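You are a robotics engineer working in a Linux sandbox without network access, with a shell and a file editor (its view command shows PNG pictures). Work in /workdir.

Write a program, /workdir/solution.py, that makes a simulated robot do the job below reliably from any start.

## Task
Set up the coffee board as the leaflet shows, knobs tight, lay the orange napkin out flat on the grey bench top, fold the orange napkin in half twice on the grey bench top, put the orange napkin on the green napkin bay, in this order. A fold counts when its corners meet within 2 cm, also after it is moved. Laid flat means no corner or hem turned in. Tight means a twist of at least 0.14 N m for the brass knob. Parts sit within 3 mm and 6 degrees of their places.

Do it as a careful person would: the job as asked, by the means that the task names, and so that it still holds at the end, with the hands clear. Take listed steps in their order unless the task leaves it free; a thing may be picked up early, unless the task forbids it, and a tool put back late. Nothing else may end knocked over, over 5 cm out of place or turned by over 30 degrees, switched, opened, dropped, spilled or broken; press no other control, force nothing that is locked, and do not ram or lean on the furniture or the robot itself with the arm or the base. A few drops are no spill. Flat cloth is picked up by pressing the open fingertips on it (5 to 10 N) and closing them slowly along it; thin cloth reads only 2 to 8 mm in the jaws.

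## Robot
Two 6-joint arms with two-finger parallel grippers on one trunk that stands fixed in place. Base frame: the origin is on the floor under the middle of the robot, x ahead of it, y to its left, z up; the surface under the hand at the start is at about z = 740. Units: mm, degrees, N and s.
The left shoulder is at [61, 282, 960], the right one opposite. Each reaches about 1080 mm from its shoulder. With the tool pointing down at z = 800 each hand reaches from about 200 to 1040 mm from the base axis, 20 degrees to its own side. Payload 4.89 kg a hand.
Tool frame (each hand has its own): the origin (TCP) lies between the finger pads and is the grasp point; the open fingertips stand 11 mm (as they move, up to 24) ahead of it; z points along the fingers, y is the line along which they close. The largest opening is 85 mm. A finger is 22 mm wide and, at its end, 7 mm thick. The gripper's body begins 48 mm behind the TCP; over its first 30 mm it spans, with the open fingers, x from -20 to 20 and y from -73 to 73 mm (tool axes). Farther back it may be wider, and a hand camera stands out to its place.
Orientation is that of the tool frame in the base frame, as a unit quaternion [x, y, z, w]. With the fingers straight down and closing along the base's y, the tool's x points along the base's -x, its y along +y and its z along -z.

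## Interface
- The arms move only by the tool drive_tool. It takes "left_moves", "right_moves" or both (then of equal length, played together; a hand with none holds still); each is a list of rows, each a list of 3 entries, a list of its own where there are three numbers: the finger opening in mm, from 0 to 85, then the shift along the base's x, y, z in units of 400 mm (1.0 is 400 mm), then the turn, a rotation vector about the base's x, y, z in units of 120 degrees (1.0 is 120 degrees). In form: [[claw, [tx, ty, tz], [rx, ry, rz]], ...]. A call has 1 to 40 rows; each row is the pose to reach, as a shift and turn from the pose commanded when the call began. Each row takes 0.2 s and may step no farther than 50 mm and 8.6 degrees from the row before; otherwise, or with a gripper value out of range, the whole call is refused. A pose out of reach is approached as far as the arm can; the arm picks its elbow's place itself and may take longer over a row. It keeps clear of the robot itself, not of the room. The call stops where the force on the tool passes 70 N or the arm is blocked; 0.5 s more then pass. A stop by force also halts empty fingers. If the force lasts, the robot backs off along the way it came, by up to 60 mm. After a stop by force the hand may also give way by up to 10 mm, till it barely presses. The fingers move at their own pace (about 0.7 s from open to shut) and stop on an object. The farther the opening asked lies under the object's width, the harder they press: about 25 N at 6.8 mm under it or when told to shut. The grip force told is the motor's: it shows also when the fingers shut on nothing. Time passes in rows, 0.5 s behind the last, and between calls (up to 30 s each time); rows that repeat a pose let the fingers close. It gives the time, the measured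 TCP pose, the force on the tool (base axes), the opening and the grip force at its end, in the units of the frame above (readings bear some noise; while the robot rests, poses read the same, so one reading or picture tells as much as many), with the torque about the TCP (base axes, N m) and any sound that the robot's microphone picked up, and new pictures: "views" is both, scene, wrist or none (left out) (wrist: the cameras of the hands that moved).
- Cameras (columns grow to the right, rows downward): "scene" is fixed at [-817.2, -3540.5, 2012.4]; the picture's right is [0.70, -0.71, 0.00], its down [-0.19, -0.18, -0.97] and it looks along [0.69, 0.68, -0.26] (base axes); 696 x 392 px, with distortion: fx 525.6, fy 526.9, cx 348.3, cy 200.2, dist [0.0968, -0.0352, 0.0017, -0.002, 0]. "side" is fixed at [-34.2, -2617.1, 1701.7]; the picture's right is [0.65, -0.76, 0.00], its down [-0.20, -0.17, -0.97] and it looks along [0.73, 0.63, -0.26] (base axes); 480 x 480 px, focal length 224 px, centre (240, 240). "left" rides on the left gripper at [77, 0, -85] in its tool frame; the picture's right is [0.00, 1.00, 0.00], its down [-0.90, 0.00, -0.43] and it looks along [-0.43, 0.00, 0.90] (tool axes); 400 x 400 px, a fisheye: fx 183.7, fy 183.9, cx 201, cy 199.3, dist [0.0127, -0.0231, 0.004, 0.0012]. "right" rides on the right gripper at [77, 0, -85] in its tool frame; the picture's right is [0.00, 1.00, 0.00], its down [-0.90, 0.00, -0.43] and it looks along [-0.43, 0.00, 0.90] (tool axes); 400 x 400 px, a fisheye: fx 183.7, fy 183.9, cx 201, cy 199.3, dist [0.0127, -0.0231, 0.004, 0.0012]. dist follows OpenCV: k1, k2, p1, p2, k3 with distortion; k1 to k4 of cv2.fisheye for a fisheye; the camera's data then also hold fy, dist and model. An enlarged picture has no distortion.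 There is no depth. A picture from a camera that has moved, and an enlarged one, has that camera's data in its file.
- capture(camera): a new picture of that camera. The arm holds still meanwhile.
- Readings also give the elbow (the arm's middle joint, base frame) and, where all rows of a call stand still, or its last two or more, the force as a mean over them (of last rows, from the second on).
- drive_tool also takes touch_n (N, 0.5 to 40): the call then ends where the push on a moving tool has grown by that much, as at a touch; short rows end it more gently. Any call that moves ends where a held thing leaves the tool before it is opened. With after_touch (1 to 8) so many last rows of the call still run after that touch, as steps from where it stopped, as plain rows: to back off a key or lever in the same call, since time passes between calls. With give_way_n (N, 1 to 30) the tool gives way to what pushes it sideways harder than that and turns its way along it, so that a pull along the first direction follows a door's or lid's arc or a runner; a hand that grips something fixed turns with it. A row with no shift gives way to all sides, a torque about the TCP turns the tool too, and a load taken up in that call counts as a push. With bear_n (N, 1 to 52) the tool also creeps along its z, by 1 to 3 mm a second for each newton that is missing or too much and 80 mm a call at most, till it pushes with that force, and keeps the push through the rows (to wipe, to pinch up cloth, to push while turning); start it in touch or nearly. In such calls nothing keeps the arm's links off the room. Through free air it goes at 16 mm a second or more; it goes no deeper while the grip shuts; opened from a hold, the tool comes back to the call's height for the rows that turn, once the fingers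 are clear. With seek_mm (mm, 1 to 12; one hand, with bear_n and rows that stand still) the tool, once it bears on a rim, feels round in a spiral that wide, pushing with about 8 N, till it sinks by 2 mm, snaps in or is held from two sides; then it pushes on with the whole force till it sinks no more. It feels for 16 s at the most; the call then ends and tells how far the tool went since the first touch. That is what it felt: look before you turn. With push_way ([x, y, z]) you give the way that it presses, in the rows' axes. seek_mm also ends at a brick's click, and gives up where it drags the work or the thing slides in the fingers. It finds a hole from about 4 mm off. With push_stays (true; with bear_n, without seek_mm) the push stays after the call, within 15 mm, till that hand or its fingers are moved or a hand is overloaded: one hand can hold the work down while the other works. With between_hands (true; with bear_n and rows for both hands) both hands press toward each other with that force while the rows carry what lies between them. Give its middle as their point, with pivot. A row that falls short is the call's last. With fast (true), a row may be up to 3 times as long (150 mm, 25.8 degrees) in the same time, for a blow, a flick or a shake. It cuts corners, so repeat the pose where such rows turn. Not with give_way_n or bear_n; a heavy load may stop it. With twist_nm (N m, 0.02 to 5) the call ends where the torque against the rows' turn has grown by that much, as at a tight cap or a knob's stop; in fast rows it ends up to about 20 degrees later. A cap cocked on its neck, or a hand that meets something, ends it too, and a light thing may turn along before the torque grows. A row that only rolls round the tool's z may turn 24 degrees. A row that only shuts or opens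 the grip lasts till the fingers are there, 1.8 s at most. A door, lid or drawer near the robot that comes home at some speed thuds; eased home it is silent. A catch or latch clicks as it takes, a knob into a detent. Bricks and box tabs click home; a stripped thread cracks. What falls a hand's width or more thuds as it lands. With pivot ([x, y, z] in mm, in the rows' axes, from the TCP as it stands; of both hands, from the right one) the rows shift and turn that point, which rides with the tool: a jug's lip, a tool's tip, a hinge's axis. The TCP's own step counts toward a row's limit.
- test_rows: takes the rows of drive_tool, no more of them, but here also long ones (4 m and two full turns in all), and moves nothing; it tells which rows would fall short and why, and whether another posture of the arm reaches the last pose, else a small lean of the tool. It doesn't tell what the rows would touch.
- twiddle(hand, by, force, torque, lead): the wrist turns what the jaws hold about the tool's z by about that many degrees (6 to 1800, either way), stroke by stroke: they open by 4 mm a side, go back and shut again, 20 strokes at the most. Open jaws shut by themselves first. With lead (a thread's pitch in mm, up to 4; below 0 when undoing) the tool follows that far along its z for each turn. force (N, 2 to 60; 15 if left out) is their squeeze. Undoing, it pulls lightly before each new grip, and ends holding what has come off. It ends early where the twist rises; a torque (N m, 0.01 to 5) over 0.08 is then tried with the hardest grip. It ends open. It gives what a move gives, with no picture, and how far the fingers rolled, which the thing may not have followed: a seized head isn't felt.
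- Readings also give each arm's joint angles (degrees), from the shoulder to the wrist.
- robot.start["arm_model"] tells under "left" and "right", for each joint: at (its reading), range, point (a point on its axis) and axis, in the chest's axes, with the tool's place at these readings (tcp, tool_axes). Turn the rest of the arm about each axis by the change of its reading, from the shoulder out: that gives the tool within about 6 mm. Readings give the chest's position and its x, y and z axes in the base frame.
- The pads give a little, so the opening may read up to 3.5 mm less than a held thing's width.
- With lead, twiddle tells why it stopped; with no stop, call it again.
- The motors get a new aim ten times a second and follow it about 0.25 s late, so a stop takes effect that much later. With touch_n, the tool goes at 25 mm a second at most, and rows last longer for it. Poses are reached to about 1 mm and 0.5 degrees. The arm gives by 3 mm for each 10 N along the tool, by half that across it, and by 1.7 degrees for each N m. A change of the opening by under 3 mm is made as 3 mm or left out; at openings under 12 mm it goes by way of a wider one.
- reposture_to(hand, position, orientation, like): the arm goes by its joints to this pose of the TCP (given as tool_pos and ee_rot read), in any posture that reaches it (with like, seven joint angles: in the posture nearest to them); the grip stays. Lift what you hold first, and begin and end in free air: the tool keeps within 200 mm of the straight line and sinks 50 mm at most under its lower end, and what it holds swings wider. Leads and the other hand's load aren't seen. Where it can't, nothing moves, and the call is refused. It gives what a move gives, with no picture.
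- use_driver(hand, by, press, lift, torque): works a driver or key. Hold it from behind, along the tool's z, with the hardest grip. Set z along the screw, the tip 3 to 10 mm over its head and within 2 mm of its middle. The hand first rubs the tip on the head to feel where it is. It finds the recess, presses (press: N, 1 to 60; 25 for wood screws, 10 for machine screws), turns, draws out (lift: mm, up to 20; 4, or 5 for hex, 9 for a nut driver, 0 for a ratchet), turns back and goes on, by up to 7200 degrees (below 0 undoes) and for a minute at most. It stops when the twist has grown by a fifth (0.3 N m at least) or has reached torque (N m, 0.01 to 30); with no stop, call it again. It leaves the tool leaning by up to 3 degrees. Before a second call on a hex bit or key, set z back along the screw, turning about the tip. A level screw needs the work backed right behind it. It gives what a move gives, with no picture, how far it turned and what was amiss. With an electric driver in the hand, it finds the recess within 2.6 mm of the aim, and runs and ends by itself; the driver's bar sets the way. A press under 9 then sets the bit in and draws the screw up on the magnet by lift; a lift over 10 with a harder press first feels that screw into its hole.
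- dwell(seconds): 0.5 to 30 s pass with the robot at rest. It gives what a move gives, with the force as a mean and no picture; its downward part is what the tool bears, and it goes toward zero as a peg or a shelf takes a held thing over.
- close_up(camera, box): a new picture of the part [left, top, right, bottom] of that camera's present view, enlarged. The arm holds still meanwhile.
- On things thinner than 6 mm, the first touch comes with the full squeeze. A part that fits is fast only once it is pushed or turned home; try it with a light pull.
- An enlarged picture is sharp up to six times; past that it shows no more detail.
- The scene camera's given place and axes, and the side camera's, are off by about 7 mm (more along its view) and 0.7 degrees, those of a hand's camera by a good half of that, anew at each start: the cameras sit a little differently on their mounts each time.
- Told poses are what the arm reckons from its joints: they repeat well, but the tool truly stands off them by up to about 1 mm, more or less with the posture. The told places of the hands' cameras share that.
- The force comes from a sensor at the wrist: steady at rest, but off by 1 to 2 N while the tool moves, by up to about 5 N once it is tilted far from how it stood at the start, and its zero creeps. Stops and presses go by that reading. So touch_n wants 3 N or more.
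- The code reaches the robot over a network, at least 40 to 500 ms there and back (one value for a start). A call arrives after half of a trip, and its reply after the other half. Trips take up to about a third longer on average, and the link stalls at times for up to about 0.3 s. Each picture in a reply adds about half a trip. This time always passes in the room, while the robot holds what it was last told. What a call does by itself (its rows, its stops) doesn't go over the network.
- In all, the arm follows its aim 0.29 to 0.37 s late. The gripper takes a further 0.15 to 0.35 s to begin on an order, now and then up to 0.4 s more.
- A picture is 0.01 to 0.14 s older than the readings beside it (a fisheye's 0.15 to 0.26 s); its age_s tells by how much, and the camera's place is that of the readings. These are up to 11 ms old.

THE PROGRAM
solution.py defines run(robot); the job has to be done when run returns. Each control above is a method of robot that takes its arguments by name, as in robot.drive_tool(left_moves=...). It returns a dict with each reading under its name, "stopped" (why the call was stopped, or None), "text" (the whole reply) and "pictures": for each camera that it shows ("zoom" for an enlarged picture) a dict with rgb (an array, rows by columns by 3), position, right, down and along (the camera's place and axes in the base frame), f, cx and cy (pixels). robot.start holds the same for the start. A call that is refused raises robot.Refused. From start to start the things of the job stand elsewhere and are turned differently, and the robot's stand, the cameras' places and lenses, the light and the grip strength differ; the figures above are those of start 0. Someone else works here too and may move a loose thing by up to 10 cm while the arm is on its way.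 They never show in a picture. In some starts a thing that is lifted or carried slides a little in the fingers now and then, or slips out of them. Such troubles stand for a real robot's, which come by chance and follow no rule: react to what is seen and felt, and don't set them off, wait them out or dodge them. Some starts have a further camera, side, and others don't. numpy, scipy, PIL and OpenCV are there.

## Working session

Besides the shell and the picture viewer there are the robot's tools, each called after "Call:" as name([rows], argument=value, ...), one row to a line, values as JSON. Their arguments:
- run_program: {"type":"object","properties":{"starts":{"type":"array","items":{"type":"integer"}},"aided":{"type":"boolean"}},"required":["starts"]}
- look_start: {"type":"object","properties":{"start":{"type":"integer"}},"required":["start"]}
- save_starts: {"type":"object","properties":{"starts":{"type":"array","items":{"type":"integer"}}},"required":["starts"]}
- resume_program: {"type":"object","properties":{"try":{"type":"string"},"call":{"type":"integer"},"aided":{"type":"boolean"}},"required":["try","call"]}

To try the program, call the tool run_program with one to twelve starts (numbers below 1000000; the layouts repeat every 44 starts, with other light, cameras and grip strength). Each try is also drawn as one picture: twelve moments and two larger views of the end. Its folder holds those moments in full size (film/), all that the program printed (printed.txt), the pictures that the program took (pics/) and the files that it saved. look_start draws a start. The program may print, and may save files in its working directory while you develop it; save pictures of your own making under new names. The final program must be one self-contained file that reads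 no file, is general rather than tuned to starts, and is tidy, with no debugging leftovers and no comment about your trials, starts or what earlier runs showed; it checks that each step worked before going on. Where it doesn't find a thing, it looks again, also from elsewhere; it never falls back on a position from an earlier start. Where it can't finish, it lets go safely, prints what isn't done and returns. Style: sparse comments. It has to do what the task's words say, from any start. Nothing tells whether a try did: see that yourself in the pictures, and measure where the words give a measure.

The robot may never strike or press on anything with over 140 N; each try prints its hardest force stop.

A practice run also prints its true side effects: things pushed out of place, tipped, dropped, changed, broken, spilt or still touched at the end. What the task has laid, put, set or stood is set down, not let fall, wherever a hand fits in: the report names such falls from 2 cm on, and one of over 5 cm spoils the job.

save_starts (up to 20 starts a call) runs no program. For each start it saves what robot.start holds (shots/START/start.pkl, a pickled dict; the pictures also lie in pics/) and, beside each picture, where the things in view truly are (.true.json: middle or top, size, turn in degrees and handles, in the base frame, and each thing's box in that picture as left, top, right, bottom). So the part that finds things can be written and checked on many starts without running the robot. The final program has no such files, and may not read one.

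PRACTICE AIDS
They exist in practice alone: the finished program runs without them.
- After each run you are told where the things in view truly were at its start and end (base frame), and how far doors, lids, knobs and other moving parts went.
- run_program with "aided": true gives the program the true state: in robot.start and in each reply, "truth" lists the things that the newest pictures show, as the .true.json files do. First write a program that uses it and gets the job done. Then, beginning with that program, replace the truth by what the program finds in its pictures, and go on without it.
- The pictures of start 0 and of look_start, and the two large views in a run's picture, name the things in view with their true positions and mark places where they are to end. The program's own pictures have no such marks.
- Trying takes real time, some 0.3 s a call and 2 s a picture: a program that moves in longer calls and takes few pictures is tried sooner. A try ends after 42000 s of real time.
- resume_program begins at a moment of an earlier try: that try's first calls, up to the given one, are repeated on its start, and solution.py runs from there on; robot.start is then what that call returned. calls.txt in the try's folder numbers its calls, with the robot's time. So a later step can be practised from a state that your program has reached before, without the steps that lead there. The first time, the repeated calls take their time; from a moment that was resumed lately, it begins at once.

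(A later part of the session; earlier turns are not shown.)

```bash
cd /workdir; ls; wc -l src/*.py; ls runs | tail -15
```

```text
dev
pics
runs
shots
solution.py
src
start0
   230 src/a_core.py
   165 src/b_view.py
   179 src/c_fit.py
   185 src/d_things.py
   239 src/e_scene.py
    97 src/f_moves.py
   158 src/f_search.py
   469 src/g_board.py
   371 src/h_cloth.py
   410 src/i_napkin.py
    51 src/j_job.py
  2554 total
074_start129
074_start131
074_start132
075_start113
075_start119
075_start120
075_start121
075_start123
075_start125
075_start126
075_start128
075_start129
075_start132
075_start133
075_start134
```

```bash
cd /workdir; wc -c src/*.py; cat src/g_board.py
```

```text
  9477 src/a_core.py
  7641 src/b_view.py
  8034 src/c_fit.py
 11880 src/d_things.py
 12942 src/e_scene.py
  4668 src/f_moves.py
  9016 src/f_search.py
 25119 src/g_board.py
 20772 src/h_cloth.py
 21150 src/i_napkin.py
  2302 src/j_job.py
133001 total
# ---------------------------------------------------------------- handling rigid parts

SLANTS = (0, 8, -8, 15, -15, 22, -22)


def clearing(kind):
    """The opening with which the fingers pass the thing."""
    return min(85.0, kind.width + 14)


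def holds(hand, kind):
    return hand.claw < kind.width and abs(hand.width - kind.width + 1.0) < 3.5


def tool(hand):
    return Place(hand.pos, hand.rot)


def grip_point(scene, kind, place, turn):
    inset = min(15.0, (kind.height - kind.depth) / 2)
    pos = place.world(kind.aside + (kind.depth + inset) * UP) - frame(*turn).apply((tip(kind.width) - inset) * UP)
    lean, floor = np.radians(abs(turn[1])), BENCH + 1.5
    if place.lean > 12 and kind.upright is not BRIDGE:
        # Beside a fallen thing, the fingertips must stay above the board and the napkin.
        board, reach = scene.one(BOARD).gaps(pos)[0], kind.width / 2 + 22
        if board.min() < reach * (kind.width > 30 and lean < 0.1):
            floor = BENCH + (9.5 if board[:4].min() > reach else 16.8)
        if (norm((scene.cloth - pos)[:, :2]) < reach).any():
            floor = max(floor, kind.hull(place)[:, 2].min() + 5)
    return at(pos, max(pos[2], floor + tip(kind.width) * np.cos(lean) + 11 * np.sin(lean)))


def grips(scene, hand, thing, place, tilts=(0,), spare=12):
    """The ways in which the hand can hold the thing at this place, as (cost, side, turn, tilt against its axis)."""
    kind, ways = thing.kind, []
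    facing = place.yaw if kind.period or place.lean < 1 else heading(place.axis)
    for side, flip, tilt in itertools.product(kind.sides or range(0, 180, 15), (0, 180), tilts):
        yaw = wrap(facing + side + flip)
        turn, askew = (yaw, wrap(tilt + place.tilt(yaw))), abs(place.axis @ way(yaw + 90))
        if kind.upright is BRIDGE and askew > 0.1 and not tilt:
            turn, askew = turn_of(place.rot * frame(side + flip)), 0.0
        pos = grip_point(scene, kind, place, turn)
        if askew < (0.4 if kind.width < 60 else 0.1) and abs(turn[1]) < 53 and hand.reaches(pos, turn, spare) and hand.reaches(pos + 70 * UP, turn, 1):
            cost = scene.crowding(body(hand, pos, turn, clearing(kind)), [thing])
            cost += sum(norm(wrap(np.subtract(turn[:2], miss[:2]))) < 12 for miss in thing.missed if place is thing.place)
            if cost < np.inf:
                ways.append((cost + abs(turn[1]) / 150 + (yaw / 600) ** 2 + 20 * askew ** 2, side + flip, turn, tilt))
    return ways


def pairing(kind, takes, puts):
    """The cheapest way to take and put with one grip, as (cost, turn to take, turn to put)."""
    pairs = [(take[0] + put[0], take[2], put[2]) for take in takes for put in puts
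             if take[3] == put[3] and (not kind.period or abs(wrap(take[1] - put[1], kind.period)) < 1)]
    return min(pairs, default=(np.inf,))


def free_spots(scene, thing, hand, yaw):
    """Bare spots of the bench where the hand could stand the thing, the near and roomy first."""
    spots = Grid((scene.front + 50, -300), (900, 760), 20).points(BENCH).reshape(-1, 3)
    room = scene.room_for(thing, spots, yaw)
    order = np.argsort(norm(spots - thing.place.pos) / 25 - np.minimum(room, 50))
    return [spots[k] for k in order if room[k] > 6 and hand.reaches(spots[k] + 100 * UP, (0, 0), 30)]


def cheapest(options):
    best = min(options, key=lambda option: option[0], default=[np.inf])
    return best[1:] if best[0] < np.inf else None


def route(scene, thing, goal):
    """The grips, hand and place for the next leg; a thing beyond one hand's reach goes by a free spot on the bench."""
    kind, hands, tilts = thing.kind, scene.bot.hands, (0, 15, -15, 30, -30, 42, -42)
    puts = {hand: grips(scene, hand, thing, goal, spare=25) for hand in hands}
    options = [(*pairing(kind, grips(scene, hand, thing, thing.place), puts[hand]), hand, goal) for hand in hands]
    for hand in hands if min(option[0] for option in options) > 1.6 else ():
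        takes = grips(scene, hand, thing, thing.place, tilts)
        leaning, tried = {take[3] for take in sorted(takes)[:8]}, []
        if takes and kind is not KNOB:
            cost, *turns = pairing(kind, takes, grips(scene, hand, thing, goal, tilts[1:5], 25))
            options.append((cost + 1.0, *turns, hand, goal))
        for spot in free_spots(scene, thing, hand, goal.yaw) if takes else ():
            rest = Place(spot, goal.yaw)
            if len(tried) < 5 and all(norm(spot - other) > 35 for other in tried):
                onward = min(pairing(kind, grips(scene, last, thing, rest, spare=25), puts[last])[0] for last in hands)
                if onward < np.inf:
                    cost, *turns = pairing(kind, takes, grips(scene, hand, thing, rest, leaning))
                    options.append((cost + onward + (2.5 if kind is POST else 0.6), *turns, hand, rest))
                    tried.append(spot)
    return cheapest(options)


def righting(scene, thing, goal):
    """The grips, hand and place that stand a fallen thing up, or else lay it where that can be done."""
    kind, options = thing.kind, []
    standing, lying = (np.outer((1, -1), tilts).ravel() for tilts in ((15, 30, 38, 45, 52), (70, 90, 110, 133)))
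    for hand in scene.bot.hands:
        takes, spots = grips(scene, hand, thing, thing.place, [0, *standing, *lying]), []
        for spot in free_spots(scene, thing, hand, goal.yaw) if takes else ():
            spots += [spot] * (len(spots) < 6 and all(norm(spot - other) > 70 for other in spots))
        rests = [(0, Place(spot, goal.yaw)) for spot in spots] + [(-2, goal)] * (kind is POST)
        for spot, yaw, lean in itertools.product(spots, (90, -90), kind.upright.leans[1:2]):
            rest = Place(spot, yaw) * resting(kind, lean)
            if scene.room(kind.hull(rest), [thing]).min() > 5:
                rests += [(3 + min(grips(scene, hand, thing, rest, standing), default=[np.inf])[0], rest)]
        for extra, rest in rests:
            cost, *turns = pairing(kind, takes, grips(scene, hand, thing, rest, {take[3] for take in takes}, 25))
            options.append((cost + extra + norm(rest.pos - thing.place.pos) / 1500, *turns, hand, rest))
    return cheapest(options)


def lower(hand, goal, turn, step=5.0, touch=5.0):
    """Down to the goal, ending early at a touch; tells how much of the way is left."""
    if "left the tool" in (hand.go((goal, turn), step=step, touch_n=touch)["stopped"] or ""):
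        raise Trouble("the held thing slipped out")
    return hand.pos[2] - goal[2]


def take(scene, hand, thing, turn):
    """Looks at the thing from just above, grips and lifts it; False where it has to be planned anew."""
    kind = thing.kind
    pos, rise = grip_point(scene, kind, thing.place, turn), kind.height - kind.depth + 32
    back = -frame(*turn).apply(UP) if turn[2:] or kind is BRIDGE_END else UP
    travel(scene, hand, pos + rise * back, turn, 85)
    place = pinpoint(hand, kind, thing.place, 8, True)
    if place is None:
        refind(scene, thing)
        return False
    log(' seen', kind.name, place.pos, 'moved', place.pos - thing.place.pos, versus(scene.bot, kind.name, place))  #dev
    turned = wrap(place.yaw - thing.place.yaw) if kind.period else 0.0
    moved, thing.place = norm(place.pos - thing.place.pos), place
    if moved > 4 or abs(turned) > 8:
        return False
    turn = (turn[0] + turned, *turn[1:])
    pos = grip_point(scene, kind, place, turn)
    guarded(hand.go((pos + (rise - 22) * back, turn, clearing(kind)), (None,), (None,)))
    if lower(hand, pos, turn) < 2.5:
        hand.grip(max(kind.width - 8, 0))
    log(' gripped', kind.name, hand.width, hand.pos - pos, hand.force, scene.bot.now[hand.name + '_grasp_force'])  #dev
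    if not holds(hand, kind):
        thing.missed.append(turn)
        withdraw(hand, kind)
        return False
    thing.held = tool(hand).inverse() * place
    axis, centred = thing.held.axis, thing.held.pos - thing.held.world(kind.aside) * [0, 1, 0]
    thing.gripped = thing.held = Place(centred, Rot.from_rotvec(np.cross(axis, axis * [1, 0, 1])) * thing.held.rot)
    guarded(hand.go((hand.pos + 28 * UP,), step=10))
    return True


def withdraw(hand, kind):
    hand.grip(clearing(kind))
    guarded(hand.go((hand.pos + (kind.height - kind.depth + 32) * UP,), (None, None, 85), (None,), (None,), step=20))


def check_hold(hand, thing):
    """Measures how the thing sits in the fingers now, for it may have slid down in them."""
    kind, first, last = thing.kind, tool(hand) * thing.gripped, tool(hand) * thing.held
    if not holds(hand, kind):
        raise Trouble(f"the {kind.name} slipped out")
    view = close_up(hand, np.r_[kind.hull(last, 6), kind.hull(last) - 12 * UP, kind.hull(last) + 4 * UP])
    starts = [Place(first.pos - by * UP, first.rot) for by in range(-9 * (kind is POST), 19, 3)] + [last]
    slack, axes = [0.7, 0.5, 1.2, 1, 1.2, 3 * (kind is MUG)], tool(hand)
    if kind is LID:
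        # Held by its short knob, it tips between the pads where its plug meets the rim.
        slack, axes = [0.15, 0.3, 1.2, 0.3, 2.5, 0], tool(hand) * Place((tip(kind.width) - 5) * UP)
        starts += [axes * Place(np.zeros(3), Rot.from_euler("y", by, degrees=True)) * axes.inverse() * last for by in (-9, -5, 5, 9)]
    places = [fit(kind.edges, start, [view], slack, (2, 1.2, 0.7, 0.5), axes) for start in starts]
    thing.place = max(places, key=lambda place: support(kind.edges, place, view) - norm(place.pos - last.pos) / 200)
    keep('held_' + kind.name.replace(' ', '_'), view, (thing.place.pos, thing.place.rot.as_quat()))  #dev
    log(' held', kind.name, hand.width, 'change', thing.place.pos - first.pos, (thing.place.rot * first.rot.inv()).as_rotvec(degrees=True), support(kind.edges, thing.place, view), versus(hand.bot, kind.name, thing.place))  #dev
    thing.held = tool(hand).inverse() * thing.place


def aim(thing, goal, yaw):
    """The tool pose, near this yaw, that brings the held thing level onto the goal."""
    axis = thing.held.rot.apply(UP)
    tilt = wrap(np.degrees(np.arctan2(-axis[0], -axis[2])) + goal.tilt(yaw))
    if thing.kind.period:
        yaw += wrap(goal.yaw - Place(np.zeros(3), frame(yaw, tilt) * thing.held.rot).yaw, thing.kind.period)
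    return goal.pos - frame(yaw, tilt).apply(thing.held.pos), (yaw, tilt)


def hover(scene, hand, thing, goal, yaw, height):
    pos, turn = aim(thing, goal, yaw)
    travel(scene, hand, pos + height * UP, turn, load=thing)
    check_hold(hand, thing)


def descend(hand, thing, goal, entry):
    """Lets the held thing down until it bears; tells how far above the goal it then stands."""
    pos, turn = aim(thing, goal, hand.turn[0])
    level = max(hand.pos[2] + 3, pos[2] + entry + 3)
    guarded(hand.go((at(hand.pos, level),), (at(pos, level), turn), (None,)))
    if level < pos[2] + entry + 6 or lower(hand, pos + (entry + 4) * UP, turn) < 2:
        for _ in range(3):
            if entry and norm((hand.pos - pos)[:2]) > 0.25:
                hand.shift(at(pos - hand.pos, 0), 2)
        lower(hand, pos - 5 * UP, turn, 0.8 if entry in range(1, 20) else 1.5, 3.5)
    if hand.pos[2] - pos[2] > entry + 2 or thing.kind is LID:
        check_hold(hand, thing)
    thing.place = tool(hand) * thing.held
    log(' down', thing.kind.name, thing.place.pos - goal.pos, hand.force, versus(hand.bot, thing.kind.name, thing.place))  #dev
    return thing.place.pos[2] - goal.pos[2]


def hemmed_in(hand):
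    """Whether the held thing meets a wall on either side, as it does in its socket."""
    across, forces = hand.rot.apply([0, 1, 0]), []
    hand.shift(3 * UP, 2)
    for by in (2, -4, 2):
        hand.shift(by * across, 3)
        hand.shift([0, 0, 0], 2)
        forces.append(hand.force @ across)
    hand.shift(-2 * UP, 2)
    log(' hemmed', np.array(forces))  #dev
    return abs(forces[1] - forces[0]) > 2


def set_down(scene, hand, thing, rest, yaw):
    """Stands the held thing on a bare spot of the bench."""
    for _ in range(4):
        hover(scene, hand, thing, rest, yaw, 40)
        scene.note_cloth(picture(hand))
        if scene.room_for(thing, rest.pos, rest.yaw) > 0:
            if descend(hand, thing, rest, 0) < 3:
                if rest.lean < 1:
                    thing.kind, thing.place = thing.kind.upright, Place(at(thing.place.pos, BENCH), thing.place.yaw)
                return withdraw(hand, thing.kind)
            scene.cloth = np.r_[scene.cloth, [rest.pos]]
        rest, yaw = next_spot(scene, hand, thing), hand.turn[0]
    raise Lost(f"there is no bare spot for the {thing.kind.name}")


def next_spot(scene, hand, thing):
    for spot in free_spots(scene, thing, hand, thing.place.yaw):
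        rest = Place(spot, thing.place.yaw)
        pos, turn = aim(thing, rest, hand.turn[0])
        if hand.reaches(pos, turn) and scene.crowding(body(hand, pos, turn, clearing(thing.kind)), [thing]) < 1:
            return rest
    raise Lost(f"there is no bare spot for the {thing.kind.name}")


def check_board(scene, hand):
    """Where the board lies as seen from the hand's present pose."""
    board = scene.one(BOARD)
    view = close_up(hand, board.place.world(dots((-15, 200), (-105, 105), 16)))
    place = fit(BOARD.edges, board.place, [view], doubt(BOARD, 2, 1, 1, 0.2), (5, 3, 2, 1.2, 0.8, 0.5))
    keep('board', view, (place.pos, place.rot.as_quat()))  #dev
    log(' board', place.pos - board.place.pos, place.yaw - board.place.yaw, place.lean, support(BOARD.edges, place, view))  #dev
    if support(BOARD.edges, place, view) < 0.35:
        return None
    place = Place(at(place.pos, BENCH), place.yaw)
    if norm(place.pos - board.place.pos) > 1.5:
        scene.move_board(place)
    return place


def offset_of(hand, edges, place):
    """How far a part that is to take another stands off its place on the board."""
    points = place.world(np.concatenate([edge(place.local(hand.pos)) for edge in edges])[:, 0])
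    view = close_up(hand, points[:, None] + ring(np.zeros(3), 12, 4))
    starts = [Place(place.pos + shift, place.rot) for shift in (np.zeros(3), *ring(np.zeros(3), 1.8, 6))]
    found = max((fit(edges, start, [view], [1.5, 1.5, 0, 0, 0, 0], (1.5, 1, 0.7, 0.5)) for start in starts),
                key=lambda found: support(edges, found, view) - norm(found.pos - place.pos) / 40)
    keep('guide', view, (found.pos, found.rot.as_quat()))  #dev
    log(' guide', found.pos - place.pos, support(edges, found, view))  #dev
    return (found.pos - place.pos) * (support(edges, found, view) > 0.5)


def insert(scene, hand, thing, seat, yaw, entry, guide):
    """Carries the held thing over its seat and feels for the way in; tells whether it went home."""
    kind = thing.kind
    pecks = sorted(dots(range(-3, 4), range(-2, 3), 0), key=lambda peck: np.hypot(peck[0], 1.6 * peck[1]))
    for attempt in range(4):
        hover(scene, hand, thing, scene.one(BOARD).place * seat, yaw, entry + 32)
        board, yaw = check_board(scene, hand), hand.turn[0]
        if board is None:
            return False
        goal = board * seat
        if guide is not None:
            goal.pos += offset_of(hand, STUD if guide.kind is POST else guide.kind.edges, board * guide.seat)
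        for peck in [pecks[max(attempt - 1, 0)]] if kind is KNOB else pecks[:11 + 8 * attempt]:
            nudge = spin(yaw).apply(peck) * (0.8 if kind in (POST, LID) else 1.3)
            left = descend(hand, thing, Place(goal.pos + nudge, goal.rot), entry)
            if kind is LID and thing.place.lean > 3.5:
                continue
            if left < np.clip(entry / 2 - 1.5, 2, 10) and (kind is not POST or hemmed_in(hand)):
                log(' in', kind.name, attempt, peck)  #dev
                return True
            if not entry / 2 < left < entry + 3:
                break
        if kind is KNOB:
            # It may have caught the thread, and would then pull the post out.
            guarded(hand.go((None, (yaw + 60, hand.turn[1]))))
        if abs(hand.turn[1]) > 35:
            break
    return False


def screw_down(hand):
    """Turns a knob that sits on its stud until it is tight."""
    for _ in range(7):
        reply = hand.bot.call("twiddle", hand=hand.name, by=1800, force=20, torque=0.2, lead=1.0)
        hand.claw, hand.turn[0] = hand.width, heading(hand.rot.apply([-1, 0, 0]))
        log(' twiddle', reply['stopped'], reply.get('fingers rolled'), hand.pos, reply.get('sound'))  #dev
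        said = reply["stopped"] or ""
        twist = re.search(r"about (\d+\.\d+) N m", said)
        if "torque asked for" in said or twist and float(twist[1]) > 0.165:
            return
        if "nothing" in said:
            raise Trouble("the knob came off its stud")
    print("Not confirmed: one knob did not reach the full twist.")


def sits_right(scene, hand, thing, goal):
    """Looks at a part that has been let go, if need be from more sides; a cocked lid can seem level from one."""
    kind, proofs = thing.kind, 0
    thing.place = goal
    for swing in (0, 80, -160):
        if swing:
            turn = (hand.turn[0] + swing, 0)
            travel(scene, hand, within_reach(hand, goal.pos + (kind.height + 70) * UP, turn), turn, 85)
        place = pinpoint(hand, kind, goal, 5, True)
        if place is not None:
            log(' after', kind.name, place.pos - goal.pos, wrap(place.yaw - goal.yaw, kind.period or 1), versus(scene.bot, kind.name, goal))  #dev
            thing.place = place
            proofs += norm(place.pos - goal.pos) < 2.6 and abs(wrap(place.yaw - goal.yaw, kind.period or 1)) < 5 and place.lean < 4
            if proofs > (kind is LID):
                return True
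            if place.lean > 7:
                break
    return False


def relocate(scene, thing, rests):
    """Stands a thing on the handiest of these places; one that comes to lie otherwise meanwhile is left to the caller."""
    kind, lying, tilts = thing.kind.upright, thing.kind, SLANTS if thing.kind is BRIDGE_END else (0, 15, 30)
    for _ in range(6):
        if thing.kind is not lying:
            return
        takes = {hand: grips(scene, hand, thing, thing.place, tilts) for hand in scene.bot.hands}
        plan = cheapest([(*pairing(kind, takes[hand], grips(scene, hand, thing, rest, tilts)), hand, rest)
                         for hand in scene.bot.hands for rest in rests])
        if plan is None:
            break
        taking, putting, hand, rest = plan
        try:
            park(scene, hand.other)
            if take(scene, hand, thing, taking):
                thing.home = thing.home or thing.place
                set_down(scene, hand, thing, rest, putting[0])
                thing.place = pinpoint(hand, kind, thing.place, 8, True) or thing.place
                log('relocated', kind.name, thing.place.pos, thing.place.yaw, 'for', rest.pos, rest.yaw, 'from', thing.home.pos, thing.home.yaw)  #dev
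                if norm(thing.place.pos - rest.pos) < 15:
                    return
        except Trouble:
            log(' trouble', why())  #dev
            make_safe(scene, hand, thing, rest)
    raise Lost(f"the {kind.name} could not be moved")


def make_room(scene, thing):
    """Stands the nearest loose part farther off, so that the fingers can get at the thing; the bridge itself is lifted out by an end."""
    hull, fast = thing.kind.hull(thing.place), [BOARD, LEAFLET, POST] + [HOLDER] * (thing.kind is POST)
    loose = [other for other in scene.things if other is not thing and other.seat is None
             and other.kind not in fast and other.gaps(hull)[0].min() < 50]
    if thing.kind.upright is BRIDGE:
        kind, thing.kind = thing.kind, BRIDGE_END
        ends = [thing.place * Place(np.zeros(3), by) for by in (0, 180)]
        end = cheapest([(grip[0], end) for end in ends for hand in scene.bot.hands for grip in grips(scene, hand, thing, end, SLANTS)])
        thing.kind, thing.place, loose = (BRIDGE_END, end[0], [thing]) if end else (kind, thing.place, loose)
    if not loose:
        raise Lost(f"neither hand can get at the {thing.kind.name}")
    other = min(loose, key=lambda other: other.gaps(hull)[0].min() - other.kind.height / 4)
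    spots = [[spot for spot in free_spots(scene, other, hand, other.place.yaw) if norm(spot - hull).min() > 110] for hand in scene.bot.hands]
    log('make room', other.kind.name)  #dev
    relocate(scene, other, [Place(spot, other.place.yaw) for own in spots for spot in own[:12:3]])


def install(scene, thing, seat, entry, guide=None, final=None):
    """Brings one part to its seat on the board; entry is how deep it goes in, guide the part that takes it."""
    kind, hand, upset = thing.kind.upright, scene.bot.left, False
    for _ in range(14):
        try:
            goal = scene.one(BOARD).place * seat
            if upset and make_safe(scene, hand, thing, goal) and kind is not KNOB:
                thing.seat = seat
                return
            upset = False
            plan = (righting if thing.kind is not kind or thing.place.lean > 12 else route)(scene, thing, goal)
            if plan is None:
                make_room(scene, thing)
                continue
            taking, putting, hand, rest = plan
            log('route', kind.name, hand.name, np.array(taking), np.array(putting), 'relay' if rest is not goal else '', rest.pos, round(rest.lean))  #dev
            park(scene, hand.other)
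            if not take(scene, hand, thing, taking):
                continue
            if rest is not goal:
                set_down(scene, hand, thing, rest, putting[0])
            elif not insert(scene, hand, thing, seat, putting[0], entry, guide):
                set_down(scene, hand, thing, next_spot(scene, hand, thing), hand.turn[0])
                recheck_board(scene, hand)
            else:
                if kind is KNOB:
                    screw_down(hand)
                withdraw(hand, kind)
                board = check_board(scene, hand) or scene.one(BOARD).place
                if sits_right(scene, hand, thing, board * (final or seat)) or kind is KNOB:
                    thing.seat = final or seat
                    return
        except Trouble:
            log(' trouble', why(), hand.width, hand.pos, [x for x in true(scene.bot, {v: k for k, v in _NM.items()}[kind.name])])  #dev
            upset = True
    raise Lost(f"the {kind.name} could not be put in its place")


def make_safe(scene, hand, thing, goal):
    """After a mishap: stands down what the hand still holds and gets clear; tells whether the thing fell into its place."""
    hand.turn[0] = heading(hand.rot.apply([0, 1, 0])) - 90
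    if thing.held is not None and holds(hand, thing.kind):
        thing.place = tool(hand) * thing.held
        set_down(scene, hand, thing, next_spot(scene, hand, thing), hand.turn[0])
    else:
        back = at(thing.place.pos - hand.pos, 0)
        astray = hand.claw < thing.kind.width and norm(back) > 25
        withdraw(hand, thing.kind)
        if norm((hand.pos - goal.pos)[:2]) < 25 and thing.kind is thing.kind.upright:
            return sits_right(scene, hand, thing, goal)
        if astray:
            thing.place = Place(at(hand.pos + unit(back) * min(norm(back) / 2, 120), BENCH))
            refind(scene, thing)
    return False


def recheck_board(scene, hand):
    """Finds the board anew, and moves its parts along with it."""
    board = scene.one(BOARD)
    look_over(scene, hand, board.place.pos - [60, 0, 0])
    chart = Chart(picture(hand), Grid.around(board.place.pos, 380, 2.0))
    _, guess = chart.search(BOARD, Grid.around(board.place.pos, 120, 3.0), yaws=board.place.yaw + np.arange(-12, 13, 3.0))[0]
    view = close_up(hand, np.r_[BOARD.hull(guess, 15), BOARD.hull(board.place)])
    places = [fit(BOARD.edges, start, [view], doubt(BOARD, 6), (7, 5, 3, 2, 1.2, 0.8)) for start in (guess, board.place)]
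    place = max(places, key=lambda place: support(BOARD.edges, place, view))
    log(' recheck', guess.pos - board.place.pos, place.pos - board.place.pos, place.yaw - board.place.yaw, support(BOARD.edges, place, view))  #dev
    if support(BOARD.edges, place, view) > 0.4:
        scene.move_board(place)


def set_up_board(scene):
    """The leaflet's steps: posts, mug, bridge, knobs, dripper, filter, the three pots, the lid."""
    def seat(xy, z):
        return Place(at(xy, z))

    posts = sorted(scene.all(POST), key=lambda post: -post.place.pos[1])
    for post, socket in zip(posts, SOCKETS):
        install(scene, post, seat(socket, 8), 19)
    install(scene, scene.one(MUG), seat(WELLS["mug"], 8), 8)
    install(scene, scene.one(BRIDGE), seat(WELLS["mug"], 118), 20)
    for knob, post, socket in zip(scene.all(KNOB), posts, SOCKETS):
        install(scene, knob, seat(socket, 134.4), 4, post, seat(socket, 128))
    install(scene, scene.one(DRIPPER), seat(WELLS["mug"], 116.5), 12, scene.one(BRIDGE))
    install(scene, scene.one(FILTER), seat(WELLS["mug"], 136), 42)
    for kind in (SUGAR, MILK, GLASS):
        install(scene, scene.one(kind), seat(WELLS[kind.name], 8), 8)
    install(scene, scene.one(LID), seat(WELLS["sugar pot"], 41.7), 7, scene.one(SUGAR))
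```

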